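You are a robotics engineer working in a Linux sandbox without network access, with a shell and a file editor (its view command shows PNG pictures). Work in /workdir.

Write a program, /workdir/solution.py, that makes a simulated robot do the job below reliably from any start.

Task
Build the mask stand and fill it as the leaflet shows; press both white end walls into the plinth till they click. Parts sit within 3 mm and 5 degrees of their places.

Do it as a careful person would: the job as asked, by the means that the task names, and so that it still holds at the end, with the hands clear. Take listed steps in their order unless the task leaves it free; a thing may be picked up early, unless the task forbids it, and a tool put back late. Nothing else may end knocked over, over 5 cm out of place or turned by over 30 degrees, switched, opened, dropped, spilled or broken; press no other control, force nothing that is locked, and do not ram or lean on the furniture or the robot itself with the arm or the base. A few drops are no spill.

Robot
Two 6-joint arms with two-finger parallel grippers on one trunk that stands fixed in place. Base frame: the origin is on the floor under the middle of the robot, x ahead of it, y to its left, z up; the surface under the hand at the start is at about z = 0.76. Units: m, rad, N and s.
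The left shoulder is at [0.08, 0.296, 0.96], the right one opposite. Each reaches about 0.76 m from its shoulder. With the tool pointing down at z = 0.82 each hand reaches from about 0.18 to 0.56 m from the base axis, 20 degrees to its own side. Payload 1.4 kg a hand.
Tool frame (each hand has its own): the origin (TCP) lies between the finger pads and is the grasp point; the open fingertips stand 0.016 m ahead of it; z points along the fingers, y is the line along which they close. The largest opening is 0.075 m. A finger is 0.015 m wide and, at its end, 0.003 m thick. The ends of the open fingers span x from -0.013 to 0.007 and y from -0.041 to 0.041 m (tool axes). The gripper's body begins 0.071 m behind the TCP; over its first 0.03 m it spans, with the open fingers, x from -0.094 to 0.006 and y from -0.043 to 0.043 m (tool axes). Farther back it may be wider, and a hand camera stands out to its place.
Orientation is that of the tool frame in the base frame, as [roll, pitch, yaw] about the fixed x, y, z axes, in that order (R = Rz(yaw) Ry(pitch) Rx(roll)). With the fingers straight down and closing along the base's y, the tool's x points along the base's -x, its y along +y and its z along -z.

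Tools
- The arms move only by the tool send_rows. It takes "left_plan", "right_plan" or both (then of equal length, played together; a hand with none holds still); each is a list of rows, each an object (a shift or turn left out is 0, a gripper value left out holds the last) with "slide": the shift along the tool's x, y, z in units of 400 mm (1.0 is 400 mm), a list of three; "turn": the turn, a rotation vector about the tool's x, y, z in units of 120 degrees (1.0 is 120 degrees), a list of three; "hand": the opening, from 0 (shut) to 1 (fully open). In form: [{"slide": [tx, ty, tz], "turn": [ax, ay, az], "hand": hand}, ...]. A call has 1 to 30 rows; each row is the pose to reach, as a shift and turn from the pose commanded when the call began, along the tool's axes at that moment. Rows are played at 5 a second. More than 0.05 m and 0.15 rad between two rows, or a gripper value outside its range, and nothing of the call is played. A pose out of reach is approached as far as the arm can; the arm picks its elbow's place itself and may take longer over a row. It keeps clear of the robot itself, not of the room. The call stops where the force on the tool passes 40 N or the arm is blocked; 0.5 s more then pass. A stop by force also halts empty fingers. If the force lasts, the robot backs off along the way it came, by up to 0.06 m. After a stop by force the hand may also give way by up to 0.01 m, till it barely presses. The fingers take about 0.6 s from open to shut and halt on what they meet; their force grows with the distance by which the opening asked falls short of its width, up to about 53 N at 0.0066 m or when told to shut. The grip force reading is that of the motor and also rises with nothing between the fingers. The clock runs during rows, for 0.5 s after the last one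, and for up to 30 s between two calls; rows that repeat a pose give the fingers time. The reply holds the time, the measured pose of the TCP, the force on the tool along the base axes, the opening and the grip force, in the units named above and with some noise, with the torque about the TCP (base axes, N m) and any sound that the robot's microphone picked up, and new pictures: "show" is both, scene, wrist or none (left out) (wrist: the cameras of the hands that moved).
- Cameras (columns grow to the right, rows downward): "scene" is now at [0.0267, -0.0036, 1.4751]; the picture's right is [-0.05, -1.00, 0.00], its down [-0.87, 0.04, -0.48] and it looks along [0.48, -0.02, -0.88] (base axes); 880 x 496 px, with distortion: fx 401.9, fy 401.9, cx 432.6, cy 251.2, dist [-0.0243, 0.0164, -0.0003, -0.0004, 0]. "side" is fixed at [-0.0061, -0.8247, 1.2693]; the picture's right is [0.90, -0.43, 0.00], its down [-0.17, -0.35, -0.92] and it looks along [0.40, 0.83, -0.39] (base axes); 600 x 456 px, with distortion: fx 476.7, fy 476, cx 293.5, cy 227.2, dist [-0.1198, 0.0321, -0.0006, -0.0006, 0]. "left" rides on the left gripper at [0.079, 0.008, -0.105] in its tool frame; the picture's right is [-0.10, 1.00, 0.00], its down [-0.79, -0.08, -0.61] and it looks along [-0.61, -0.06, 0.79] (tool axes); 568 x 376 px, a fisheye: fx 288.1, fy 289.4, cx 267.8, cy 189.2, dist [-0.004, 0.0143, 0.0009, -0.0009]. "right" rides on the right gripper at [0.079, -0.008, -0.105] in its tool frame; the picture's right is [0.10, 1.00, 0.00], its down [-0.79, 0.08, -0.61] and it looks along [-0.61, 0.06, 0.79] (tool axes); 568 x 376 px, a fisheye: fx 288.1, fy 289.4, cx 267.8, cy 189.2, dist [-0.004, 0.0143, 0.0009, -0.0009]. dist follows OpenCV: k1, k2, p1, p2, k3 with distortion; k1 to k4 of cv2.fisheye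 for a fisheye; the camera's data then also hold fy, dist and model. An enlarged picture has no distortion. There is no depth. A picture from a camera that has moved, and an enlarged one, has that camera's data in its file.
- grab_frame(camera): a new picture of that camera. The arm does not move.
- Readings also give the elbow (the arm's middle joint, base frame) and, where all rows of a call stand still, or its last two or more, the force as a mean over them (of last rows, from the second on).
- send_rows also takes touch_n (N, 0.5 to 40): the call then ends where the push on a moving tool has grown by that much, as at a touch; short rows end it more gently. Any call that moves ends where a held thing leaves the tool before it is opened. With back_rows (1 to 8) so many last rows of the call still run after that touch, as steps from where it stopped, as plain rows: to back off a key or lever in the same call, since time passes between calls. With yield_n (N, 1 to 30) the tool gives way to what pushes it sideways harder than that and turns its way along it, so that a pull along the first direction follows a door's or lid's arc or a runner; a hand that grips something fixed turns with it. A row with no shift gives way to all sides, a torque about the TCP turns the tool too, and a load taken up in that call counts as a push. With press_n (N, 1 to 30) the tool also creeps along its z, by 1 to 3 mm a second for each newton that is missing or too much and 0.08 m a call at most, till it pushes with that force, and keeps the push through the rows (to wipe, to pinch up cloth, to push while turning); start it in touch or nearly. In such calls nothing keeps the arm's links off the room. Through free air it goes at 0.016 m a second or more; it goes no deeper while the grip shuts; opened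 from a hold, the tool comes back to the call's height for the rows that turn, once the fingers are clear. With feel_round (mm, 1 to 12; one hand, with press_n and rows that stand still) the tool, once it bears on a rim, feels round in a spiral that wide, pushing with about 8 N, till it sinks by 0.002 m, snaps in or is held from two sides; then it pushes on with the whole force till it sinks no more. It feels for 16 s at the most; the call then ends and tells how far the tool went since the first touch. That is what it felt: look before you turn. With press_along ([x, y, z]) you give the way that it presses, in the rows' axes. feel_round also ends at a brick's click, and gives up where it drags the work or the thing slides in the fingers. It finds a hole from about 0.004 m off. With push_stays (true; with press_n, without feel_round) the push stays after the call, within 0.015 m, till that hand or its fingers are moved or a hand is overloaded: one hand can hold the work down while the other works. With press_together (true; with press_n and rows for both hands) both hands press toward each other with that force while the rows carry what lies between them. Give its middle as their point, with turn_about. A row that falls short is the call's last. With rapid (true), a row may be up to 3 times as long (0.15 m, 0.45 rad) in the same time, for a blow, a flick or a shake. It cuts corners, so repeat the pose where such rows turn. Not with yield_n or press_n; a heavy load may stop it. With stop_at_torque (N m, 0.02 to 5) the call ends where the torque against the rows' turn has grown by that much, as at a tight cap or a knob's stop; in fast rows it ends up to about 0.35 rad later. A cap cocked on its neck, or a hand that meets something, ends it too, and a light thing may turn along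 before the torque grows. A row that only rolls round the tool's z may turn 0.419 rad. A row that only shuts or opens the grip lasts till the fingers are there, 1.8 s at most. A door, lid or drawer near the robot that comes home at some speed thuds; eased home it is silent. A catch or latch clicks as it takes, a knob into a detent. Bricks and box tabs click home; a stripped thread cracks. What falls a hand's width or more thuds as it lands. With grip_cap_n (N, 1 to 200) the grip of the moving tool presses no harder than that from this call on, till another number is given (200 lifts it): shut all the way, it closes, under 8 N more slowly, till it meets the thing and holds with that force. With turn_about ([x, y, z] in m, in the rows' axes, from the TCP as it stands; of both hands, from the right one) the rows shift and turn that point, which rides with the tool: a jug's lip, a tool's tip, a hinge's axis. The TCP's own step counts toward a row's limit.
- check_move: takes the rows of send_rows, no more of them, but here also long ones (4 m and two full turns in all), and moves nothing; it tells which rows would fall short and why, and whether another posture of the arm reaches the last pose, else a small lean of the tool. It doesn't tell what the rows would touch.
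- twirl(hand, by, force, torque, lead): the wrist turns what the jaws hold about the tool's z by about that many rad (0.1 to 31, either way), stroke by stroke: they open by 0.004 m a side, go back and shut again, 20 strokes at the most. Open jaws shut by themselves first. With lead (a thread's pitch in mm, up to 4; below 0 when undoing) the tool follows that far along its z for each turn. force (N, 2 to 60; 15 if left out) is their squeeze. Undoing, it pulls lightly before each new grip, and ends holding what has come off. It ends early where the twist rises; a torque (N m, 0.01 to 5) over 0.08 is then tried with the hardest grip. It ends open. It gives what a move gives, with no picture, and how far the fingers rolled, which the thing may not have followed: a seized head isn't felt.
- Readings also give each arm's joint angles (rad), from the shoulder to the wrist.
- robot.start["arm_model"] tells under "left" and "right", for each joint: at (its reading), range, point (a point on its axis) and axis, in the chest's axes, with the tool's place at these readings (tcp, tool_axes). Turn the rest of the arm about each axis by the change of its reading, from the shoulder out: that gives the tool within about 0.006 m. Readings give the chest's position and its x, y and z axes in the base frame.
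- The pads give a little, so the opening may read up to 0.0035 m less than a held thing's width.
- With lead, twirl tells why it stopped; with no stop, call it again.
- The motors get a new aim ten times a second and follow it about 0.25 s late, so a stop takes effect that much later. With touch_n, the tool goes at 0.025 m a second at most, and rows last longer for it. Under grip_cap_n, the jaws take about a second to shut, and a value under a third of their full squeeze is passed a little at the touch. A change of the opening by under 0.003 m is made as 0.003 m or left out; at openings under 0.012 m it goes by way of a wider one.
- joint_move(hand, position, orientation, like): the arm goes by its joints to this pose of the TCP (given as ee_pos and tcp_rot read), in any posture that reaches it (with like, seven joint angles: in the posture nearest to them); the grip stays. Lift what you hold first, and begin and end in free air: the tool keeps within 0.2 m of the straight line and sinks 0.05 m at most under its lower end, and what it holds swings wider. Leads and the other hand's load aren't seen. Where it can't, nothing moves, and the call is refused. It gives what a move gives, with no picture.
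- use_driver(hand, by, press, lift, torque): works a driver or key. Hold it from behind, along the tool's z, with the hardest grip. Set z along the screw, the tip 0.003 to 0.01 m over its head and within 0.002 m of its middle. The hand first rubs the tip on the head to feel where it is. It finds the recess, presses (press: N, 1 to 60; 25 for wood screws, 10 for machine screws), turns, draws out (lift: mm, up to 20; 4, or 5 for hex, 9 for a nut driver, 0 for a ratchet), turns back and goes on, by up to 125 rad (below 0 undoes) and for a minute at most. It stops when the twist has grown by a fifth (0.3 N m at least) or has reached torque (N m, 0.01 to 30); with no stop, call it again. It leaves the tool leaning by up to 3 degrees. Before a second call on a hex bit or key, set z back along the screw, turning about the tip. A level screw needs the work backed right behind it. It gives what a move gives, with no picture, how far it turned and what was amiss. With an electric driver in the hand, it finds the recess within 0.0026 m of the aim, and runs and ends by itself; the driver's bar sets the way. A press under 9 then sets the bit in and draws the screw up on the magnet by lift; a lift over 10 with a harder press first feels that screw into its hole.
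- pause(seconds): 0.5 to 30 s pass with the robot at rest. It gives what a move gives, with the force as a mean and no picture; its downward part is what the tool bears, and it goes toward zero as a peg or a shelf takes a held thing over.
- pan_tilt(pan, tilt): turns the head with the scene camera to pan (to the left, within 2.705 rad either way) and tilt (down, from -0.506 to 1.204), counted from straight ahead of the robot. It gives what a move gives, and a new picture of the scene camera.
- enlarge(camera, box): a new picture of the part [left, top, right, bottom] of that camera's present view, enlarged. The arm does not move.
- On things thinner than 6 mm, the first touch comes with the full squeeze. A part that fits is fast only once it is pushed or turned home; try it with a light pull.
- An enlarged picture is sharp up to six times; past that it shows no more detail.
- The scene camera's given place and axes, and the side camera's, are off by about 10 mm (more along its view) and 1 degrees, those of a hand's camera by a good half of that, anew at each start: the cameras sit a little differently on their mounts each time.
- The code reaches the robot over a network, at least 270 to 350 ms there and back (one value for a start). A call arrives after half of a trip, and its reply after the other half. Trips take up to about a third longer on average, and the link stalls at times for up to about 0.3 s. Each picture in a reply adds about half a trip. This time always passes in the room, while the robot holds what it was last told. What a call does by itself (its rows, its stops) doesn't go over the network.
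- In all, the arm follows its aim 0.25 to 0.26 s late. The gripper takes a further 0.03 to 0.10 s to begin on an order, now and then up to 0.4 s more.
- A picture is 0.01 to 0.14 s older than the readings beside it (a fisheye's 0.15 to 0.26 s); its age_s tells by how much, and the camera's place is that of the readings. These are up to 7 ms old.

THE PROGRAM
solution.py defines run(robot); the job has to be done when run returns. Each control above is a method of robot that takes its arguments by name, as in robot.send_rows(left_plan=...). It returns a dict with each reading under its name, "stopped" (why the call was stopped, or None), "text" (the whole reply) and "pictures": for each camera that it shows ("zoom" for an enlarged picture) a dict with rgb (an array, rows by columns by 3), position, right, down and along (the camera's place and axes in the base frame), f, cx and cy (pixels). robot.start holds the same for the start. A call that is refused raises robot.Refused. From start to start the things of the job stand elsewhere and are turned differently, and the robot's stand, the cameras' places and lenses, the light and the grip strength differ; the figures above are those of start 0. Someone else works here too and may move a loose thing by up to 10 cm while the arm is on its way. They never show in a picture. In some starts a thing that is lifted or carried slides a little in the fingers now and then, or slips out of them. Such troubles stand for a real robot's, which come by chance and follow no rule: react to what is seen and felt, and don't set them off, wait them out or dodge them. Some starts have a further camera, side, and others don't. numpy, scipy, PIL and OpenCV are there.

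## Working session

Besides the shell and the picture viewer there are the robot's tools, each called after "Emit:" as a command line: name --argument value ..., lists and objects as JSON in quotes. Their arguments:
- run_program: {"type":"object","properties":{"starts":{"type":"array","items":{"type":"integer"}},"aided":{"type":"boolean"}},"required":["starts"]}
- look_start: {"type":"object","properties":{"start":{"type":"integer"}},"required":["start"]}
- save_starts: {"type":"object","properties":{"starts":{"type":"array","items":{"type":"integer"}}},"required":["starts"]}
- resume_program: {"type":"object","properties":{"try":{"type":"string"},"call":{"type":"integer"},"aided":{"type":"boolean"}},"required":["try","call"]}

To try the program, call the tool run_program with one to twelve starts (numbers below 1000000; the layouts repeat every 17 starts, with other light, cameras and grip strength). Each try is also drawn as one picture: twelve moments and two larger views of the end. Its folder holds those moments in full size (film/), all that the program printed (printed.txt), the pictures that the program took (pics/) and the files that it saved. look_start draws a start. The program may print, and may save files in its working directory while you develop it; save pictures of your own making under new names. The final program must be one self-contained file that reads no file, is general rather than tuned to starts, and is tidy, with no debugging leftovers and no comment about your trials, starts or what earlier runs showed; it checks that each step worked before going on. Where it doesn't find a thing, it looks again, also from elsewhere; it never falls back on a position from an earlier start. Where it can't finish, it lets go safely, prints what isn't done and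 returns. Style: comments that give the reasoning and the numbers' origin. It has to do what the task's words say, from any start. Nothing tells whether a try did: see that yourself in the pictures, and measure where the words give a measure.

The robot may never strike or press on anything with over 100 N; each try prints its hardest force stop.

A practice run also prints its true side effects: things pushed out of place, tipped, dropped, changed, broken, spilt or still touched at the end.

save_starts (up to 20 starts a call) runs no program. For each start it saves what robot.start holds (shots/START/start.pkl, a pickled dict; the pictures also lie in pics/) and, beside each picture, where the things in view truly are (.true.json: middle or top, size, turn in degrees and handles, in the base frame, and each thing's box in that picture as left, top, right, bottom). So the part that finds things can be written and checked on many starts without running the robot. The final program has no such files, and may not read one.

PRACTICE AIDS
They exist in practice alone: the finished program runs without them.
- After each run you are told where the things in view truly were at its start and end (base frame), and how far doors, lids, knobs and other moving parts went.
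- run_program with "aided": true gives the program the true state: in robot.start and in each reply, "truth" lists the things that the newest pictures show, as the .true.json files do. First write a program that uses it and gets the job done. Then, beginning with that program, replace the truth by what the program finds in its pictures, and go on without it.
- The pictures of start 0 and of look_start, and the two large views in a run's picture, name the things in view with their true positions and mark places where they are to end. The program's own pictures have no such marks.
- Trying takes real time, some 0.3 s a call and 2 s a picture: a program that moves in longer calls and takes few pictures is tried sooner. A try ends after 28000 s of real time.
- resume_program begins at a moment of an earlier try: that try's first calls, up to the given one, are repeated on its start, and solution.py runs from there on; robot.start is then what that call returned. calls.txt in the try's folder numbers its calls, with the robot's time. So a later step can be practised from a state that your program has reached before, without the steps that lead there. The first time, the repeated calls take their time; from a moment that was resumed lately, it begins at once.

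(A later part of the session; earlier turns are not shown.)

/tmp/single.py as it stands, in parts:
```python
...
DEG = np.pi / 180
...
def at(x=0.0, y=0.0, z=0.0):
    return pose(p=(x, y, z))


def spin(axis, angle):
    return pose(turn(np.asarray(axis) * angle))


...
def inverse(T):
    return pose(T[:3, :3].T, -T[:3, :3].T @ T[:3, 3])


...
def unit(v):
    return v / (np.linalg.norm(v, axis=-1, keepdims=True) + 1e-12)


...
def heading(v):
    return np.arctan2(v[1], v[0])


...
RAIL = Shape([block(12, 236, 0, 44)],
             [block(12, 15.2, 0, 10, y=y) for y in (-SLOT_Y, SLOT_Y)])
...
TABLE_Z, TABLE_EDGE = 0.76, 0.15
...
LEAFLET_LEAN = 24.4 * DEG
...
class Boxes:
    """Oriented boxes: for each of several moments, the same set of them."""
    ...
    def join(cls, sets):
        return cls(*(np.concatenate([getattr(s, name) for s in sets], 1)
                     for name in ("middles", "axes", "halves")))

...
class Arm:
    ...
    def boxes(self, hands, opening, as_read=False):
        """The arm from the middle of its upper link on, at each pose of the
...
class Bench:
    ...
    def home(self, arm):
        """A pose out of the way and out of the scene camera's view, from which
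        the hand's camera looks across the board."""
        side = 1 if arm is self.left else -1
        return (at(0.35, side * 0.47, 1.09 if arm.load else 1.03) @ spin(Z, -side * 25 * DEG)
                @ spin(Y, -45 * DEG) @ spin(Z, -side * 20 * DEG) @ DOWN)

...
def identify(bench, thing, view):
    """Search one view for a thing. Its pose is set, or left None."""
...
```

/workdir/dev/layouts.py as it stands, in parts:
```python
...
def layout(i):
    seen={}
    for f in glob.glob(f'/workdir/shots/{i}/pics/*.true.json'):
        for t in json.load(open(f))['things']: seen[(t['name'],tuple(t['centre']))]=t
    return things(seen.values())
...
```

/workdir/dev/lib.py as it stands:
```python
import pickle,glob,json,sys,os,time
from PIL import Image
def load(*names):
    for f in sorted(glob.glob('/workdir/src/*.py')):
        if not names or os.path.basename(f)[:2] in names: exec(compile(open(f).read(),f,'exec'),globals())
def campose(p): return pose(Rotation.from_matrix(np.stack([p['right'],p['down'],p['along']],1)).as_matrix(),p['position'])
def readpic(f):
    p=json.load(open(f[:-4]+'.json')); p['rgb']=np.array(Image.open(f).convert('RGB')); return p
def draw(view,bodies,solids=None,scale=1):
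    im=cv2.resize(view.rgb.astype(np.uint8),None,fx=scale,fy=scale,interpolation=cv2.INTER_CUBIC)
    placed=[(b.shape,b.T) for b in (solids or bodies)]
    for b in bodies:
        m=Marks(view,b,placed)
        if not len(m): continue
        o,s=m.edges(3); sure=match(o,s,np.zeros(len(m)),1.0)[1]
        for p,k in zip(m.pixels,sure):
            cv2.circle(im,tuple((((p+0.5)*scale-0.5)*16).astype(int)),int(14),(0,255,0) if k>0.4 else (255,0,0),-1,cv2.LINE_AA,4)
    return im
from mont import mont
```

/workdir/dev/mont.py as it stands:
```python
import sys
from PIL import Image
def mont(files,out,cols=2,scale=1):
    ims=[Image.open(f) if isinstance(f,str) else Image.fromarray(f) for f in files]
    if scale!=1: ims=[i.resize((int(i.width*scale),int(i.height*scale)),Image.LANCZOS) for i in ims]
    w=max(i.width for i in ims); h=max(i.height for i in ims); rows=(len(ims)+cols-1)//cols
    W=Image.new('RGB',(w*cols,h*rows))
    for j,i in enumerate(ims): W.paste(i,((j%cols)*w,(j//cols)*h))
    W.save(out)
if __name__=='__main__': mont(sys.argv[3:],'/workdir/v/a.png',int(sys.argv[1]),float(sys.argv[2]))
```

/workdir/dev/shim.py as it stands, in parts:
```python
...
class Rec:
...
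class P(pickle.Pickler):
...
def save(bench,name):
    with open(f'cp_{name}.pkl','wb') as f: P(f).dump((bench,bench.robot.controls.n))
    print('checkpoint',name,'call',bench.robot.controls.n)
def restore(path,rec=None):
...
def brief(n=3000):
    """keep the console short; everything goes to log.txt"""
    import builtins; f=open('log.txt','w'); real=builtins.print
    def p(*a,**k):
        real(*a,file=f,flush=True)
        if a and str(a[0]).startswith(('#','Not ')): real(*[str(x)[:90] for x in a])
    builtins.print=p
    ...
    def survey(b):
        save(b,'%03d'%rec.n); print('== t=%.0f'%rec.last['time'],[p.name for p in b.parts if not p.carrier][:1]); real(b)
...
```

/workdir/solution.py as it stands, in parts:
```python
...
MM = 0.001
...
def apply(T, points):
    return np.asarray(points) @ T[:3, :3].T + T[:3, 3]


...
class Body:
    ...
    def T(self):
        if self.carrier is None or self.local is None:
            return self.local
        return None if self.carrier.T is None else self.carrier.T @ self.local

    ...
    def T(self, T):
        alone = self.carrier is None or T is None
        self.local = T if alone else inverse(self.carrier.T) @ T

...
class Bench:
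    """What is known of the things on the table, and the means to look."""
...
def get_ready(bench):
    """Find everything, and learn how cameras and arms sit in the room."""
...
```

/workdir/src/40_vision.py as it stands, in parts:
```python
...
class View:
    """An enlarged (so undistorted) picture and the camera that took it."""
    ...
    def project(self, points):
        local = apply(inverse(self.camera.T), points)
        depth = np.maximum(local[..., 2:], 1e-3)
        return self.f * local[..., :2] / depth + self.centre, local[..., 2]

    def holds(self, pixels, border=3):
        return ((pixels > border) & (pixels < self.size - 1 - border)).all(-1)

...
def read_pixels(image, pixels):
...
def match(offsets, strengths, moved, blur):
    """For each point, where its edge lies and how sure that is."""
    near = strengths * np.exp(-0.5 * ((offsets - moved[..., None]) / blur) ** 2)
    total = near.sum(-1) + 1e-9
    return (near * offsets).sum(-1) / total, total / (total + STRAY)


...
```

```bash
cd /workdir; cat > dev/x6.py <<'E'
import sys; sys.path.insert(0,'/workdir/dev')
import shim; from shim import *
def run(robot):
    brief(); b=Bench(Rec(robot)); get_ready(b); print('survey'); survey(b); save(b,'s')
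    for t in b.things: print('#',t.name,apply(t.T,t.shape.middle)/MM,t.T[:3,1],t.T[2,2].round(2))
E
cp dev/x6.py solution.py; python3 dev/mont.py 3 0.7 runs/069_start308/pics/{008,013,014,021,022}_zoom.png runs/069_start308/pics/717_zoom.png
```

```text
(no output)
```

Emit:
run_program --starts '[308]'

```text
start 308: the program ran to its end; ended at 95 s after 22 calls; force stops 0; side effects: none; picture: runs/070_start308/film.png
truly, at the start (base frame, m): green panel middle [0.35, 0.267, 0.794], turned -90.0 degrees; orange panel middle [0.405, 0.267, 0.8], turned -90.0 degrees; blue panel middle [0.46, 0.267, 0.806], turned -90.0 degrees; yellow mask bundle middle [0.617, 0.044, 0.813], turned 60.0 degrees; blue mask bundle middle [0.603, 0.323, 0.817], turned -112.0 degrees; header rail middle [0.509, -0.284, 0.793], turned -179.0 degrees; grooved end wall middle [0.405, -0.16, 0.836], turned -90.0 degrees; grooved end wall middle [0.405, -0.245, 0.836], turned -90.0 degrees; wet wipe pack middle [0.384, 0.538, 0.785], turned -40.0 degrees; travel wipe sachet middle [0.403, 0.588, 0.815], turned -78.0 degrees; mask stand plinth middle [0.425, 0.02, 0.782], turned -90.0 degrees; wet wipe pack middle [0.552, 0.559, 0.836], turned -7.0 degrees; kitchen scale tare button middle [0.604, -0.505, 0.779], slid to -0.0 (shut 0.0, open 0.002); grey parts board middle [0.465, 0.03, 0.773], turned -90.0 degrees; wet wipe pack middle [0.464, 0.609, 0.785], turned -37.0 degrees; packing card middle [0.55, -0.66, 0.76], turned -86.0 degrees
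truly, at the end (base frame, m): green panel middle [0.35, 0.267, 0.794], turned -90.0 degrees; orange panel middle [0.405, 0.267, 0.8], turned -90.0 degrees; blue panel middle [0.46, 0.267, 0.806], turned -90.0 degrees; yellow mask bundle middle [0.617, 0.044, 0.813], turned 60.0 degrees; blue mask bundle middle [0.603, 0.323, 0.817], turned -112.0 degrees; header rail middle [0.509, -0.284, 0.793], turned -179.0 degrees; grooved end wall middle [0.405, -0.16, 0.836], turned -90.0 degrees; grooved end wall middle [0.405, -0.245, 0.836], turned -90.0 degrees; travel wipe sachet middle [0.403, 0.588, 0.815], turned -78.0 degrees; wet wipe pack middle [0.384, 0.538, 0.785], turned -40.0 degrees; wet wipe pack middle [0.552, 0.559, 0.836], turned -7.0 degrees; wet wipe pack middle [0.464, 0.609, 0.785], turned -37.0 degrees; wet wipe pack middle [0.642, 0.615, 0.876], turned -87.0 degrees; wet wipe pack middle [0.547, 0.698, 0.834], turned -165.0 degrees; mask stand plinth middle [0.425, 0.02, 0.782], turned -90.0 degrees; travel wipe sachet middle [0.333, 0.716, 0.766], turned -126.0 degrees
truly, parts that move: kitchen scale tare button slides from 0 (shut) to 2 (open) mm: -0 at the start, -0 to -0 on the way, -0 at the end
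# board [454.33  43.62 765.26] [-0.02  1.    0.  ] 1.0
# blocks [448.14  63.49 778.51] [-0.02  1.    0.  ] 1.0
# plinth [414.51  32.12 781.52] [-0.02  1.    0.  ] 1.0
# leaflet [766.84  54.37 894.53] [-0.03  1.   -0.  ] 0.91
# left wall [ 398.01 -148.39  835.5 ] [1.   0.02 0.  ] 1.0
# right wall [ 399.82 -233.21  835.49] [1.   0.02 0.  ] 1.0
# blue panel [444.74 280.69 805.5 ] [-0.02  1.   -0.  ] 1.0
# orange panel [389.36 279.03 799.51] [-0.02  1.    0.  ] 1.0
# green panel [334.16 277.77 793.5 ] [-0.02  1.   -0.  ] 1.0
# yellow bundle [606.2   60.44 812.98] [ 0.49  0.87 -0.  ] 1.0
# blue bundle [587.09 339.83 816.49] [ 0.35  0.94 -0.  ] 1.0
# header rail [ 504.66 -269.76  792.52] [1.   0.04 0.  ] 1.0
```

View /workdir/v/a.png

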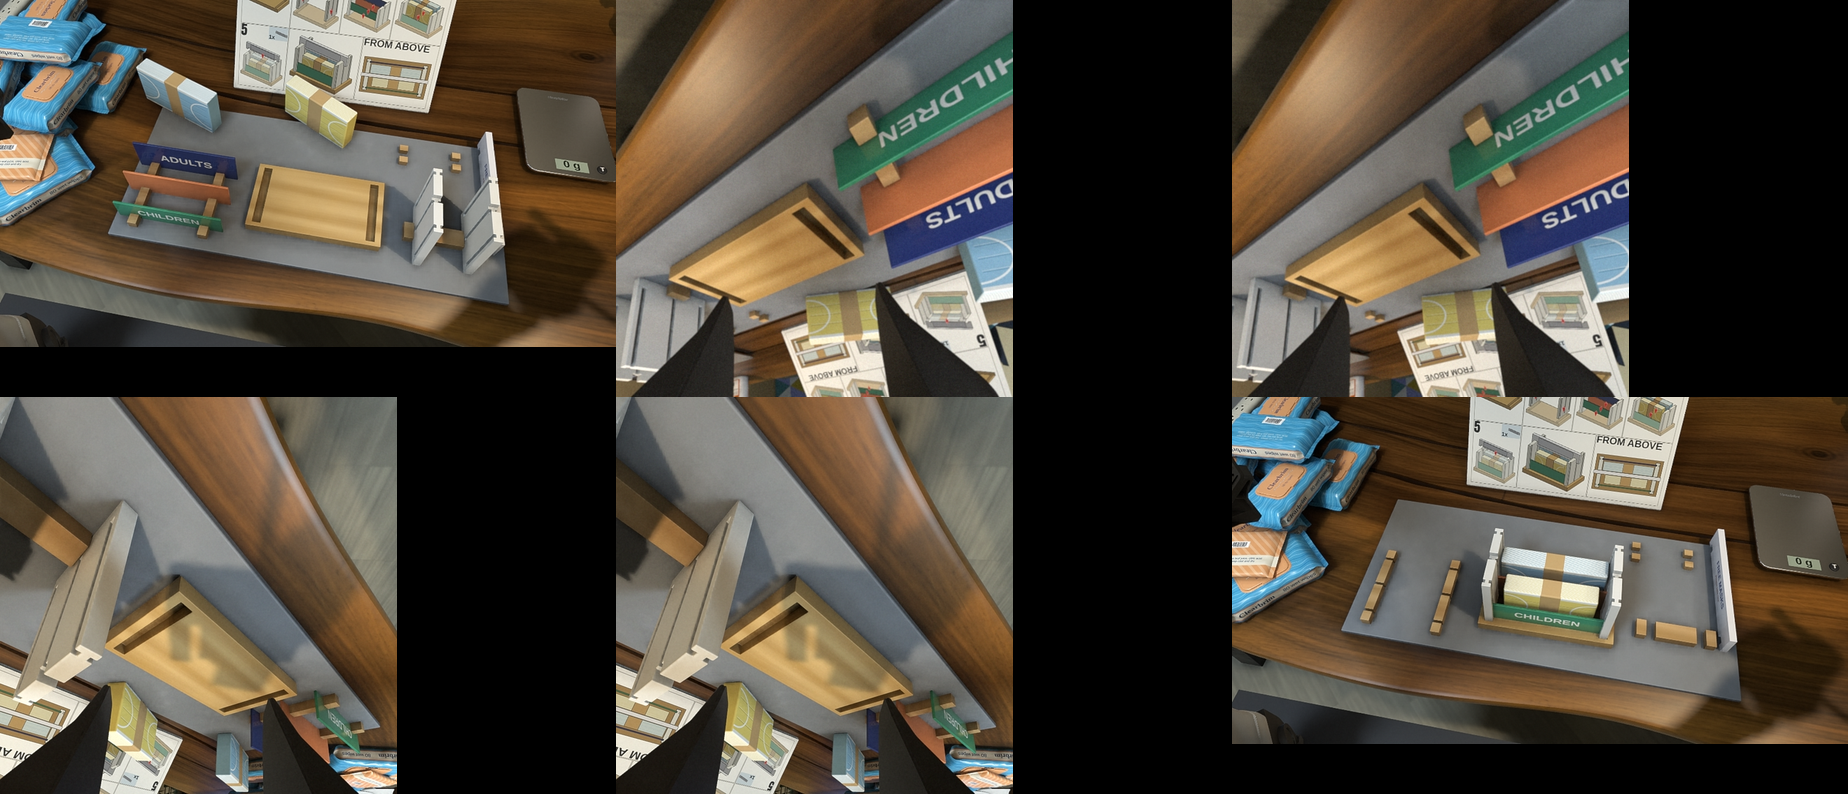

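```bash
cd /workdir; cp dev/single_v2.py solution.py; grep -v "panel\|bundle\|wall" runs/070_start308/log.txt | cut -c1-200; cat runs/070_start308/calls.txt | tr '\n' ';'; ls runs/069_start308/pics | grep png | sed -n 5,30p | tr '\n' ' '
```

```text
2 l f q [-0.76 -0.06  1.78  1.07  0.85 -1.42] move [ -742  -112    59  -290  -727 -1395] err [-1  3  1  3 -4 -5] sag [ 0 -1  0 -2  2  2] [-0.1 -0.6 -1.1 | -0.3 0.1 -0.2] 
4 r f q [-0.76 -0.06  1.78  1.07  0.86 -1.41] move [ -451  -172   114  -311  -719 -1107] err [ 2  1  2 -1  4  2] sag [-1  0 -1  0 -2 -1] [-0.3 0.2 -1.2 | 0.0 0.3 -0.0] 
cand plinth 112 0.75 78 0.96 [402.65  32.89 770.5 ] 1.00
cand board 358 0.81 186 0.69 [455.01  43.94 770.49] 1.00
cand board 358 0.81 186 0.69 [457.68  34.69 770.49] 1.00
cand board 349 0.69 67 0.55 [ 460.76 -125.34  770.49] 1.00
cand leaflet 115 0.89 172 0.75 [705.03  49.39 760.03] 0.91
cand leaflet 115 0.81 100 0.74 [730.45  60.94 759.98] 0.91
cand leaflet 115 0.80 81 0.73 [738.02  38.3  760.01] 0.91
cand header rail 42 0.95 35 0.60 [ 505.69 -269.9   770.48] 1.00
cand header rail 29 0.93 28 0.93 [ 812.27 -171.92  760.03] 1.00
cand header rail 43 0.72 18 0.81 [ 537.06 -268.69  770.5 ] 1.00
cand header rail 40 0.62 18 0.75 [ 764.56 -164.2   760.  ] 1.00
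cand header rail 30 0.80 9 0.80 [719.65 139.62 766.06] -0.00
cand header rail 46 0.87 6 0.64 [655.63 243.06 796.96] -0.74
cand header rail 58 0.83 6 0.93 [694.2  -46.1  766.56] -0.02
cand header rail 48 0.77 9 0.75 [655.48 157.28 801.33] -0.83
8 l f q [ 0.51 -0.37  2.3   0.69  1.55 -0.04] move [1268 -318  517 -379  697 1374] err [ 3  1 -1 -2  6  4] sag [-1 -2  0 -1 -1  1] [0.6 -0.3 0.1 | 0.1 -0.2 0.2] 
10 l 1149 0.85 0 0.50940 -0.37324 2.29689 0.69323 1.55076 -0.04065 -0.73835 0.48052 0.47321 0.26933 0.41828 0.87669 -0.23758 0.18357 -0.52903 0.02252 -0.84831 0.94967
  [10] look l d[-14.1 10.1 2.4 | 0.0 -2.2 3.0] all:1149/0.85 plinth:206/0.88 ends plinth:128/0.83 views 1149/0.85  0.7s
12 l f q [-0.68 -0.01  1.74  1.05  0.87 -1.37] move [-1190   362  -561   360  -680 -1332] err [ 1  2  1 -1  0  1] sag [-1 -3  0  0 -1  0] [0.2 -0.3 -0.9 | -0.1 0.1 -0.0] 
14 r f q [ 0.62 -0.22  2.19  0.64  1.54 -0.06] move [1382 -159  408 -424  681 1353] err [ 0 -3  5 -3 -1 -2] sag [-1  1 -3  1 -1  0] [-0.5 -0.4 -0.4 | 0.0 -0.1 0.1] 
16 r 1114 0.82 0 0.62254 -0.22086 2.19389 0.64444 1.53612 -0.06082 -0.61497 -0.69003 0.38167 0.29139 -0.61148 0.72291 0.32172 -0.11971 -0.49791 -0.03554 -0.86650 0.94477
  [16] look r d[-5.1 6.7 -2.0 | -1.6 -1.2 4.0] all:1114/0.82 plinth:212/0.93 ends plinth:132/0.90 views 1114/0.82  0.7s
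survey
18 r f q [-0.78 -0.03  1.74  1.09  0.85 -1.36] move [-1402   190  -450   439  -682 -1298] err [ 2  2 -1  4 -1  0] sag [-1  1 -3  0 -1  0] [-0.1 1.0 -0.4 | 0.2 0.2 0.1] 
cand header rail 42 0.95 36 0.63 [ 505.86 -270.14  770.49] 1.00
cand header rail 29 0.93 26 0.90 [ 815.16 -172.41  759.96] 1.00
cand header rail 38 0.68 18 0.67 [ 774.62 -165.83  759.98] 1.00
cand header rail 48 0.75 18 0.32 [653.22 151.31 759.98] 1.00
cand header rail 56 0.84 25 0.52 [ 795.86 -177.94  776.16] -0.16
cand header rail 32 0.72 16 0.96 [ 815.63 -136.91  765.87] 0.01
cand header rail 37 0.68 6 0.66 [720.05 155.62 766.12] -0.01
cand header rail 45 0.84 -0 0.55 [658.14 227.27 795.29] -0.72
20 r f q [ 0.04 -0.39  2.3   0.71  1.53 -0.  ] move [ 818 -361  559 -381  677 1358] err [-5 -1 -3  1 -4 -3] sag [ 1  1 -1 -1  1  1] [0.5 -0.6 1.2 | 0.1 -0.2 -0.0] 
21 r 940 0.89 0 0.03575 -0.39171 2.29854 0.70772 1.52659 -0.00263 -0.85665 -0.12879 0.49956 0.30851 -0.10844 0.99166 0.06970 -0.27457 -0.50437 0.00553 -0.86347 0.94829
  [21] look r d[-0.2 2.2 -0.0 | 0.2 -0.1 0.0] all:940/0.89  ends  views 940/0.89  0.4s
cand header rail 47 1.00 44 0.55 [ 504.66 -269.67  770.52] 1.00
cand header rail 35 0.74 11 0.26 [ 695.93 -133.77  766.46] -0.02
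cand header rail 23 0.78 13 0.93 [740.55 299.98 792.38] -0.47
cand header rail 15 0.80 5 0.45 [695.05 -65.72 766.41] -0.01
cand header rail 35 0.83 -10 0.00 [592.77 264.37 783.62] -0.41
checkpoint s call 22
# board [454.33  43.62 765.26] [-0.02  1.    0.  ] 1.0
# blocks [448.14  63.49 778.51] [-0.02  1.    0.  ] 1.0
# plinth [414.51  32.12 781.52] [-0.02  1.    0.  ] 1.0
# leaflet [766.84  54.37 894.53] [-0.03  1.   -0.  ] 0.91
# header rail [ 504.66 -269.76  792.52] [1.   0.04 0.  ] 1.0
1 0.9 s joint_move;2 7.1 s send_rows;3 8.2 s joint_move;4 14.3 s send_rows;5 14.8 s enlarge;6 20.2 s enlarge;7 50.3 s send_rows;8 51.6 s send_rows;9 52.0 s enlarge;10 53.2 s enlarge;11 61.0 s send_rows;12 63.1 s send_rows;13 70.0 s send_rows;14 71.5 s send_rows;15 72.1 s enlarge;16 73.4 s enlarge;17 81.2 s send_rows;18 82.7 s send_rows;19 83.1 s enlarge;20 93.0 s send_rows;21 93.4 s enlarge;22 94.5 s enlarge;007_zoom.png 008_zoom.png 013_zoom.png 014_zoom.png 021_zoom.png 022_zoom.png 026_zoom.png 027_zoom.png 032_zoom.png 033_zoom.png 036_zoom.png 037_zoom.png 043_zoom.png 045_zoom.png 046_zoom.png 050_zoom.png 051_zoom.png 052_zoom.png 056_zoom.png 057_zoom.png 058_zoom.png 074_zoom.png 075_zoom.png 076_zoom.png 079_zoom.png 080_zoom.png 
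```

```bash
cd /workdir/dev; cat layouts.py | head -40; cat > t93.py <<'E'
from shim import *
import re
rows=[]
for f in sorted(glob.glob('/workdir/runs/0[56]*/log.txt')):
    st=int(f.split('start')[-1].split('/')[0].split('_')[0]); L=layouts.layout(st%17)
    leaf=None; pl=None
    for l in open(f):
        if l.startswith('plan') or l.startswith('stroker'): break
        m=re.match(r'cand (.*?) (\d+) ([\d.]+) (-?\d+) ([\d.]+) \[(.*?)\] (\S+)',l)
        if not m: continue
        n,c,s,o,h,p,u=m.groups(); c,s,o,h,u=map(float,(c,s,o,h,u)); p=np.array(p.split(),float)
        if n=='leaflet':
            if leaf is None or o>leaf[0]: leaf=(o,p)
        if n=='plinth':
            if pl is None or o>pl[0]: pl=(o,p)
        if n in('leaflet','plinth','board') or leaf is None or pl is None: continue
        if not(c>25 and s>.6 and h>.3 and o>20): continue
        off=pl[1]-L['plinth'][:3,3]/MM
        names=['wall 1','wall 2'] if 'wall' in n else ['rail'] if 'rail' in n else [n]
        d=min(np.linalg.norm((p-off-L[k][:3,3]/MM)[:2]) for k in names)
        rows.append((n,c,s,o,h,u,d,*(p-leaf[1])[:2],st,f.split('/')[3]))
print(len(rows))
far=[r for r in rows if r[6]>110]
sh=[r for r in far if r[7]>-20 and abs(r[8])<260]
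print('far',len(far),'shadow',len(sh),'shadow passing',sum(r[1]>45 and r[3]>28 for r in sh))
import collections
print(collections.Counter(r[0] for r in sh if r[1]>45 and r[3]>28))
print('shadow x',np.percentile([r[7] for r in sh if r[3]>28],[0,5,25,50,75,100]),'|y|',np.percentile([abs(r[8]) for r in sh if r[3]>28],[0,5,25,50,75,100]))
for r in far:
    if r not in sh and r[3]>28 and r[1]>30: print('%s n%d s%.2f o%d h%.2f u%.2f d%d leaf(%d %d)'%r[:9],r[9]%17,r[10])
print('true low')
for r in rows:
    if r[6]<15 and r[1]<=48 and r[3]>28: print('%s n%d s%.2f o%d h%.2f u%.2f d%d leaf(%d %d)'%r[:9],r[9]%17,r[10])
E
python3 t93.py | cut -c1-150 | head -120
```

```text
from lib import *
def truth_pose(t,shape):
    # part frame: x thickness, y length
    yaw=t['yaw']*DEG+(0 if 'wall' in t['name'] else 90*DEG)
    R=spin(Z,yaw)
    if t['tilt']>5:
        if R[0,0]<0: R=spin(Z,yaw+np.pi)
        R=R@spin(Y,t['tilt']*DEG)
    return at(*t['centre'])@R@at(*-shape.middle)
def layout(i):
    seen={}
    for f in glob.glob(f'/workdir/shots/{i}/pics/*.true.json'):
        for t in json.load(open(f))['things']: seen[(t['name'],tuple(t['centre']))]=t
    return things(seen.values())
def things(ts):
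    out={}; walls=[]
    for t in ts:
        n=t['name']
        if n=='grey parts board': out['board']=at(t['centre'][0],t['centre'][1],0.7705)
        elif n=='mask stand plinth': out['plinth']=truth_pose(t,PLINTH)
        elif n=='header rail': out['rail']=truth_pose(t,RAIL)
        elif n.endswith('panel'): out[n]=truth_pose(t,PANELS[n.split()[0]])
        elif n.endswith('bundle'): out[n.split()[0]+' bundle']=truth_pose(t,BUNDLES[n.split()[0]])
        elif 'wall' in n: walls.append(truth_pose(t,WALL))
    for k,w in enumerate(sorted(walls,key=lambda T:-T[1,3])): out[f'wall {k+1}']=w
    return out
SH={'board':BOARD,'plinth':PLINTH,'rail':RAIL,'wall 1':WALL,'wall 2':WALL,**{c+' panel':s for c,s in PANELS.items()},**{c+' bundle':s for c,s in BUNDLES.items()}}
2119
far 395 shadow 121 shadow passing 99
Counter({'right wall': 74, 'left wall': 25})
shadow x [-15.55   1.33  21.41  37.83  50.34 126.75] |y| [207.47 209.99 215.93 220.46 225.2  239.47]
orange panel n91 s0.74 o32 h0.57 u0.98 d326 leaf(-86 33) 0 055_start170
left wall n104 s0.81 o31 h0.76 u0.01 d338 leaf(-28 50) 3 055_start173
right wall n104 s0.83 o32 h0.75 u0.01 d338 leaf(-28 50) 3 055_start173
right wall n169 s0.70 o31 h0.55 u0.01 d285 leaf(-65 -46) 8 055_start178
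left wall n191 s0.70 o60 h0.76 u0.03 d307 leaf(-62 -101) 12 055_start182
left wall n194 s0.67 o44 h0.69 u0.01 d319 leaf(-61 -72) 12 055_start182
right wall n78 s0.64 o31 h0.81 u0.99 d301 leaf(-51 -205) 12 055_start182
right wall n86 s0.72 o49 h0.85 u0.99 d321 leaf(-31 -210) 12 055_start182
right wall n191 s0.69 o57 h0.73 u0.02 d307 leaf(-63 -101) 12 055_start182
right wall n184 s0.71 o54 h0.77 u-0.14 d293 leaf(-80 -94) 12 055_start182
orange panel n75 s0.85 o41 h0.72 u0.99 d364 leaf(-63 29) 14 055_start184
left wall n117 s0.67 o29 h0.85 u0.01 d283 leaf(-38 -207) 16 055_start186
right wall n118 s0.61 o32 h0.83 u-0.00 d295 leaf(-30 -89) 16 055_start186
orange panel n86 s0.80 o51 h0.77 u1.00 d693 leaf(92 -321) 12 057_start1712
left wall n218 s0.66 o61 h0.71 u0.00 d290 leaf(-52 -93) 12 057_start1712
left wall n128 s0.70 o54 h0.72 u0.03 d301 leaf(-33 -115) 12 057_start1729
left wall n133 s0.71 o41 h0.71 u-0.04 d301 leaf(-38 -99) 12 057_start1729
left wall n118 s0.69 o37 h0.72 u-0.00 d278 leaf(-41 -203) 12 057_start1729
left wall n127 s0.76 o30 h0.63 u0.02 d279 leaf(-42 -230) 12 057_start1729
right wall n133 s0.68 o47 h0.71 u0.00 d301 leaf(-33 -113) 12 057_start1729
right wall n122 s0.75 o43 h0.63 u-0.01 d277 leaf(-44 -231) 12 057_start1729
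right wall n132 s0.73 o36 h0.71 u-0.03 d304 leaf(-35 -99) 12 057_start1729
left wall n139 s0.75 o46 h0.71 u0.02 d294 leaf(-29 -102) 12 059_start1712
left wall n122 s0.70 o38 h0.73 u-0.05 d263 leaf(-40 -209) 12 059_start1712
left wall n132 s0.77 o48 h0.61 u-0.01 d266 leaf(-39 -232) 12 059_start1712
left wall n127 s0.70 o35 h0.59 u0.03 d271 leaf(-33 -184) 12 059_start1712
right wall n133 s0.77 o49 h0.61 u-0.02 d266 leaf(-39 -232) 12 059_start1712
right wall n139 s0.73 o43 h0.70 u0.02 d294 leaf(-28 -102) 12 059_start1712
right wall n122 s0.70 o40 h0.76 u-0.05 d263 leaf(-40 -209) 12 059_start1712
blue bundle n58 s0.74 o42 h0.75 u0.82 d427 leaf(-66 -194) 12 059_start1712
orange panel n91 s0.78 o39 h0.61 u0.98 d627 leaf(-7 -311) 12 059_start1746
orange panel n83 s0.64 o38 h0.69 u1.00 d684 leaf(74 -326) 12 059_start1746
left wall n146 s0.68 o44 h0.65 u-0.01 d285 leaf(-43 -231) 12 059_start1746
left wall n156 s0.62 o50 h0.73 u0.01 d307 leaf(-31 -114) 12 059_start1746
left wall n135 s0.70 o38 h0.76 u-0.06 d282 leaf(-44 -208) 12 059_start1746
left wall n142 s0.66 o31 h0.62 u0.05 d292 leaf(-34 -182) 12 059_start1746
right wall n146 s0.68 o43 h0.64 u-0.01 d285 leaf(-43 -231) 12 059_start1746
right wall n157 s0.62 o53 h0.73 u0.02 d307 leaf(-31 -115) 12 059_start1746
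right wall n142 s0.66 o33 h0.61 u0.04 d292 leaf(-35 -182) 12 059_start1746
right wall n135 s0.70 o38 h0.79 u-0.06 d282 leaf(-44 -208) 12 059_start1746
blue bundle n58 s0.88 o46 h0.77 u-0.82 d405 leaf(-121 -172) 12 059_start1746
blue bundle n65 s0.82 o43 h0.82 u0.82 d463 leaf(-71 -221) 12 059_start1746
blue bundle n64 s0.81 o29 h0.78 u0.70 d434 leaf(-58 -187) 12 059_start1746
orange panel n84 s0.87 o31 h0.58 u0.83 d702 leaf(-239 -407) 15 059_start1851
left wall n115 s0.73 o29 h0.77 u-0.68 d573 leaf(-106 387) 15 059_start1868
orange panel n65 s0.92 o47 h0.66 u1.00 d368 leaf(-63 29) 16 060_start203
orange panel n65 s0.92 o48 h0.67 u1.00 d369 leaf(-63 29) 16 060_start203
right wall n115 s0.66 o35 h0.77 u0.00 d281 leaf(-45 -199) 16 060_start203
right wall n120 s0.71 o32 h0.75 u-0.01 d302 leaf(-27 -85) 16 060_start203
left wall n138 s0.62 o41 h0.75 u-0.00 d343 leaf(-33 50) 3 060_start207
left wall n145 s0.62 o30 h0.78 u-0.07 d346 leaf(-40 66) 3 060_start207
right wall n142 s0.65 o30 h0.79 u-0.07 d345 leaf(-41 66) 3 060_start207
blue bundle n59 s0.85 o32 h0.66 u-0.71 d380 leaf(-115 -35) 3 060_start207
orange panel n86 s0.66 o30 h0.73 u0.97 d663 leaf(61 -318) 4 060_start208
blue bundle n70 s0.77 o33 h0.88 u0.78 d254 leaf(-163 42) 6 060_start210
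orange panel n89 s0.85 o46 h0.64 u1.00 d400 leaf(-56 39) 10 060_start214
left wall n141 s0.70 o34 h0.63 u-0.01 d276 leaf(-40 -231) 12 060_start216
left wall n139 s0.67 o33 h0.57 u0.05 d282 leaf(-32 -182) 12 060_start216
right wall n155 s0.63 o52 h0.72 u0.02 d296 leaf(-29 -115) 12 060_start216
right wall n142 s0.67 o35 h0.62 u-0.01 d275 leaf(-40 -231) 12 060_start216
right wall n148 s0.65 o38 h0.72 u-0.10 d292 leaf(-41 -95) 12 060_start216
left wall n131 s0.62 o40 h0.79 u0.01 d343 leaf(-29 51) 3 061_start1907
left wall n139 s0.61 o36 h0.87 u0.00 d295 leaf(-31 -64) 3 061_start1907
right wall n131 s0.62 o39 h0.78 u0.01 d343 leaf(-29 50) 3 061_start1907
right wall n142 s0.62 o39 h0.85 u0.03 d296 leaf(-30 -63) 3 061_start1907
blue bundle n60 s0.72 o34 h0.83 u-0.82 d339 leaf(-118 8) 3 061_start1907
orange panel n103 s0.82 o31 h0.55 u0.45 d134 leaf(-464 261) 8 061_start1912
blue bundle n69 s0.83 o35 h0.81 u0.77 d319 leaf(-100 -25) 11 061_start1915
left wall n158 s0.62 o49 h0.67 u0.01 d304 leaf(-30 -114) 12 061_start1916
left wall n150 s0.68 o36 h0.61 u-0.01 d280 leaf(-41 -231) 12 061_start1916
right wall n158 s0.63 o51 h0.69 u0.02 d304 leaf(-30 -114) 12 061_start1916
right wall n150 s0.68 o37 h0.60 u-0.01 d279 leaf(-42 -231) 12 061_start1916
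right wall n143 s0.69 o31 h0.57 u0.03 d286 leaf(-35 -182) 12 061_start1916
left wall n129 s0.84 o63 h0.62 u0.99 d367 leaf(-14 -302) 12 061_start1933
left wall n208 s0.63 o50 h0.72 u0.01 d313 leaf(-89 -198) 12 061_start1933
left wall n213 s0.68 o41 h0.54 u-0.03 d330 leaf(-93 -148) 12 061_start1933
left wall n212 s0.63 o32 h0.68 u-0.01 d323 leaf(-89 -170) 12 061_start1933
right wall n131 s0.79 o40 h0.57 u0.99 d360 leaf(-20 -305) 12 061_start1933
right wall n85 s0.74 o33 h0.74 u0.99 d339 leaf(-41 -309) 12 061_start1933
right wall n65 s0.71 o31 h0.65 u1.00 d397 leaf(15 -319) 12 061_start1933
right wall n207 s0.63 o48 h0.72 u0.01 d312 leaf(-89 -198) 12 061_start1933
right wall n208 s0.64 o45 h0.50 u0.01 d285 leaf(-96 -300) 12 061_start1933
right wall n187 s0.71 o34 h0.72 u-0.33 d283 leaf(-127 -185) 12 061_start1933
right wall n212 s0.63 o29 h0.67 u-0.01 d323 leaf(-89 -170) 12 061_start1933
blue bundle n65 s0.77 o34 h0.72 u0.82 d426 leaf(-127 -295) 12 061_start1933
orange panel n109 s0.74 o29 h0.53 u-0.46 d174 leaf(-514 330) 8 062_start1912
left wall n155 s0.66 o36 h0.73 u0.02 d309 leaf(-29 -101) 12 062_start1916
left wall n150 s0.68 o36 h0.61 u-0.01 d279 leaf(-42 -230) 12 062_start1916
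left wall n143 s0.69 o29 h0.57 u0.03 d286 leaf(-35 -181) 12 062_start1916
right wall n157 s0.64 o49 h0.66 u0.02 d304 leaf(-30 -114) 12 062_start1916
right wall n138 s0.64 o35 h0.65 u-0.07 d272 leaf(-48 -206) 12 062_start1916
right wall n143 s0.68 o29 h0.57 u0.04 d287 leaf(-34 -181) 12 062_start1916
right wall n153 s0.68 o30 h0.70 u-0.08 d302 leaf(-39 -95) 12 062_start1916
blue bundle n65 s0.83 o32 h0.66 u0.81 d422 leaf(-68 -186) 12 062_start1916
left wall n149 s0.66 o35 h0.60 u-0.02 d283 leaf(-39 -234) 12 062_start1933
left wall n136 s0.69 o36 h0.76 u-0.05 d282 leaf(-40 -212) 12 062_start1933
right wall n148 s0.68 o36 h0.59 u-0.01 d284 leaf(-39 -234) 12 062_start1933
blue bundle n58 s0.88 o46 h0.74 u-0.81 d396 leaf(-118 -180) 12 062_start1933
blue bundle n67 s0.78 o46 h0.78 u0.81 d442 leaf(-68 -217) 12 062_start1933
blue bundle n63 s0.84 o33 h0.79 u0.75 d421 leaf(-54 -191) 12 062_start1933
header rail n118 s0.62 o38 h0.66 u1.00 d510 leaf(-52 282) 12 062_start1933
header rail n106 s0.71 o42 h0.89 u-0.22 d537 leaf(-15 305) 12 062_start1933
left wall n130 s0.65 o44 h0.81 u0.02 d334 leaf(-31 35) 3 063_start1907
right wall n133 s0.64 o31 h0.63 u-0.03 d283 leaf(-44 -64) 3 063_start1907
right wall n136 s0.62 o29 h0.81 u-0.07 d346 leaf(-36 66) 3 063_start1907
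blue bundle n59 s0.88 o43 h0.70 u-0.82 d371 leaf(-121 -22) 3 063_start1907
blue bundle n64 s0.78 o30 h0.90 u0.75 d419 leaf(-60 -67) 3 063_start1907
blue bundle n59 s0.73 o32 h0.83 u0.82 d445 leaf(-76 -95) 3 063_start1907
orange panel n109 s0.73 o31 h0.53 u-0.46 d174 leaf(-515 324) 8 063_start1912
orange panel n91 s0.81 o36 h0.60 u0.96 d334 leaf(-98 83) 8 063_start1912
left wall n156 s0.66 o38 h0.73 u0.02 d310 leaf(-29 -101) 12 063_start1916
left wall n156 s0.64 o36 h0.73 u0.00 d309 leaf(-30 -101) 12 063_start1916
right wall n149 s0.64 o42 h0.73 u0.03 d310 leaf(-28 -101) 12 063_start1916
blue bundle n65 s0.83 o37 h0.72 u0.81 d420 leaf(-70 -184) 12 063_start1916
left wall n131 s0.62 o38 h0.79 u0.02 d343 leaf(-29 50) 3 064_start1907
left wall n139 s0.62 o31 h0.86 u-0.01 d294 leaf(-32 -65) 3 064_start1907
```

```bash
cd /workdir/dev; cat > t94.py <<'E'
from shim import *
run='/workdir/runs/069_start308/pics/'
b=restore('/workdir/runs/070_start308/cp_s.pkl')
def mk(f):
    p=readpic(run+f); v=View(p,b.head); v.blockers=Boxes.join([a.boxes(b.home(a),.075) for a in b.arms]); return v
true=b.rail.T
import builtins; real=print; lib.print=lambda *a:None
ims=[]
for f in('008_zoom.png','026_zoom.png'):
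  v=mk(f)
  for seed in range(6):
    b.rng=np.random.default_rng(seed); ok=identify(b,b.rail,v)
    real(f,seed,ok,ok and (apply(b.rail.T,RAIL.middle)/MM,b.rail.T[:3,1],b.rail.T[2,2]))
    if ok and not ims: ims.append(draw(v,[b.rail],b.things))
b.rail.T=true
ims.append(draw(mk('007_zoom.png'),[b.leaflet],b.things,2)[:500,600:1480])
Image.fromarray(np.vstack(ims)).save('/workdir/v/a.png')
E
python3 t94.py
```

```text
008_zoom.png 0 False False
008_zoom.png 1 False False
008_zoom.png 2 False False
008_zoom.png 3 False False
008_zoom.png 4 True (array([ 807.98, -158.26,  769.61]), array([-0.99,  0.15,  0.03]), np.float64(-0.16875950661977965))
008_zoom.png 5 False False
026_zoom.png 0 True (array([ 818.81, -174.83,  781.74]), array([-0.99,  0.15, -0.02]), np.float64(0.9934251107532097))
026_zoom.png 1 False False
026_zoom.png 2 False False
026_zoom.png 3 False False
026_zoom.png 4 True (array([ 809.62, -158.46,  769.6 ]), array([-0.99,  0.15,  0.01]), np.float64(-0.16915891724911233))
026_zoom.png 5 False False
```

View /workdir/v/a.png

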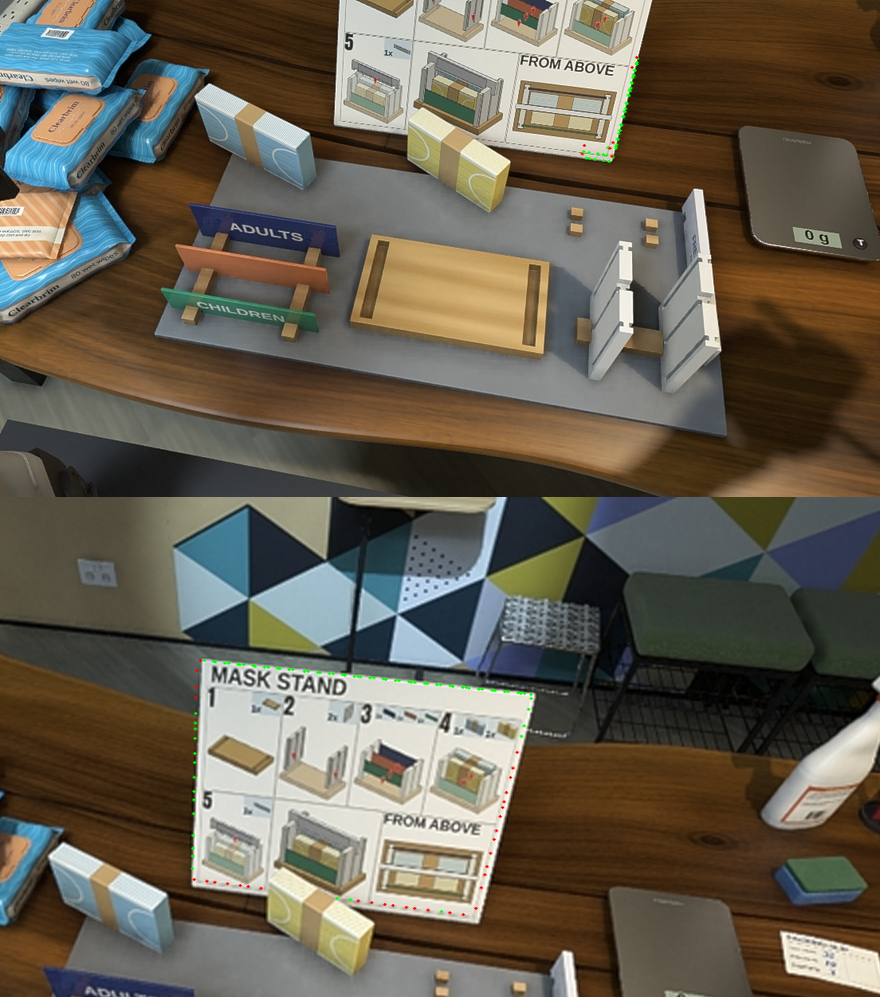

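```bash
cd /workdir/dev; grep -h -i -o '"name": "[^"]*"' ../shots/*/pics/*.true.json | sort | uniq -c | sort -rn | head -30; cat > t95.py <<'E'
from shim import *
from scipy.optimize import least_squares
lib.print=lambda *a:None
ims=[]
for run in sorted(glob.glob('/workdir/runs/068_start*'))+['/workdir/runs/070_start308']:
    b=restore(sorted(glob.glob(run+'/cp_*.pkl'))[0])
    f=sorted(glob.glob(run+'/pics/*zoom.png'))[0]; p=readpic(f); v=View(p,b.head)
    if b.leaflet.T is None: continue
    # fit four edges of the sheet as lines by strongest bright->dark step, outward
    C=np.array([[0,-.21,0],[0,.21,0],[0,.21,.297],[0,-.21,.297]]); px=v.project(apply(b.leaflet.T,C))[0]
    g=cv2.GaussianBlur(v.rgb.min(2),(0,0),.7); mid=px.mean(0); pts=[]
    for k in range(4):
        a,c=px[k],px[(k+1)%4]; n=unit((c-a)[::-1]*[1,-1]); n*=np.sign(n@(a-mid)); s=np.arange(-7,9,.25)
        P=np.linspace(a,c,60)[4:-4]; prof=read_pixels(g,P[:,None]+s[:,None]*n); d=prof[:,:-4]-prof[:,4:]
        e=P+s[2:-2][d.argmax(1)][:,None]*n; pts.append(e[v.holds(e)])
    def model(x):
        T=at(x[0],x[1],TABLE_Z)@spin(Z,x[2])@spin(Y,x[3]); return v.project(apply(T,[[0,-x[4]/2,0],[0,x[4]/2,0],[0,x[4]/2,x[5]],[0,-x[4]/2,x[5]]]))[0]
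    def res(x):
        q=model(x); return np.concatenate([(pts[k]-q[k])@unit((q[(k+1)%4]-q[k])[::-1]*[1,-1]) for k in range(4)])
    T=b.leaflet.T; x0=[*T[:2,3],heading(T[:3,1])-np.pi/2,LEAFLET_LEAN,.42,.297]
    r=least_squares(res,x0,loss='soft_l1',f_scale=1); r=least_squares(res,r.x,loss='cauchy',f_scale=.4); x=r.x
    loc=apply(inverse(b.board.T),[x[0],x[1],0])
    print(run[-3:],int(run[-3:])%17,'foot moved',(x[:2]-x0[:2])/MM,'in board',loc[:2]/MM,'yaw %.1f lean %.1f w %.0f h %.0f'%((x[2]-heading(b.board.T[:3,1])+np.pi/2)/DEG,x[3]/DEG,x[4]/MM,x[5]/MM),'inl %.2f'%np.mean(abs(res(x))<.6),[len(q) for q in pts])
E
python3 t95.py
```

```text
    220 "name": "wet wipe pack"
    136 "name": "grooved end wall"
     84 "name": "travel wipe sachet"
     68 "name": "yellow mask bundle"
     68 "name": "orange panel"
     68 "name": "mask stand plinth"
     68 "name": "header rail"
     68 "name": "grey parts board"
     68 "name": "green panel"
     68 "name": "blue panel"
     68 "name": "blue mask bundle"
     20 "name": "kitchen scale tare button"
      8 "name": "packing card"
      4 "name": "mask stand leaflet"
      4 "name": "kitchen scale"
220 16 foot moved [-12.89   3.78] in board [244.43 -43.53] yaw -4.3 lean 29.9 w 425 h 305 inl 0.88 [52, 50, 44, 52]
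221 0 foot moved [-12.04  -3.63] in board [249.33 -15.95] yaw -1.0 lean 29.8 w 425 h 304 inl 0.94 [52, 52, 52, 52]
222 1 foot moved [-12.48  -2.27] in board [ 228.99 -128.44] yaw -1.4 lean 30.0 w 425 h 304 inl 1.00 [52, 52, 52, 52]
223 2 foot moved [-13.99  -4.37] in board [236.91  -0.93] yaw 0.8 lean 29.7 w 425 h 304 inl 0.89 [52, 52, 46, 52]
224 3 foot moved [-12.28  -4.  ] in board [237.57 -41.91] yaw -2.9 lean 29.8 w 424 h 304 inl 0.98 [52, 52, 52, 52]
226 5 foot moved [-12.9   -3.14] in board [236.47 -58.5 ] yaw -2.8 lean 30.2 w 425 h 304 inl 0.95 [52, 52, 52, 52]
229 8 foot moved [-14.23  -2.77] in board [267.2  -63.89] yaw -0.0 lean 29.7 w 425 h 305 inl 0.97 [52, 52, 52, 52]
232 11 foot moved [-13.45  -3.5 ] in board [239.72 -67.32] yaw 1.8 lean 29.9 w 425 h 304 inl 0.90 [52, 52, 52, 52]
233 12 foot moved [-9.33  3.21] in board [271.37  14.67] yaw -1.4 lean 30.1 w 438 h 302 inl 0.67 [52, 52, 52, 52]
234 13 foot moved [-12.5   -4.26] in board [237.29  14.82] yaw -1.1 lean 29.5 w 425 h 305 inl 0.94 [52, 52, 52, 52]
235 14 foot moved [-12.86  -3.66] in board [275.77  -8.16] yaw -0.1 lean 30.3 w 426 h 304 inl 0.96 [52, 52, 41, 52]
236 15 foot moved [-17.56  -8.81] in board [228.5  -39.56] yaw -0.3 lean 31.1 w 426 h 304 inl 0.77 [52, 52, 52, 52]
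308 2 foot moved [-13.57  -5.4 ] in board [235.97  -2.01] yaw 0.7 lean 30.0 w 425 h 304 inl 0.91 [52, 52, 52, 52]
```

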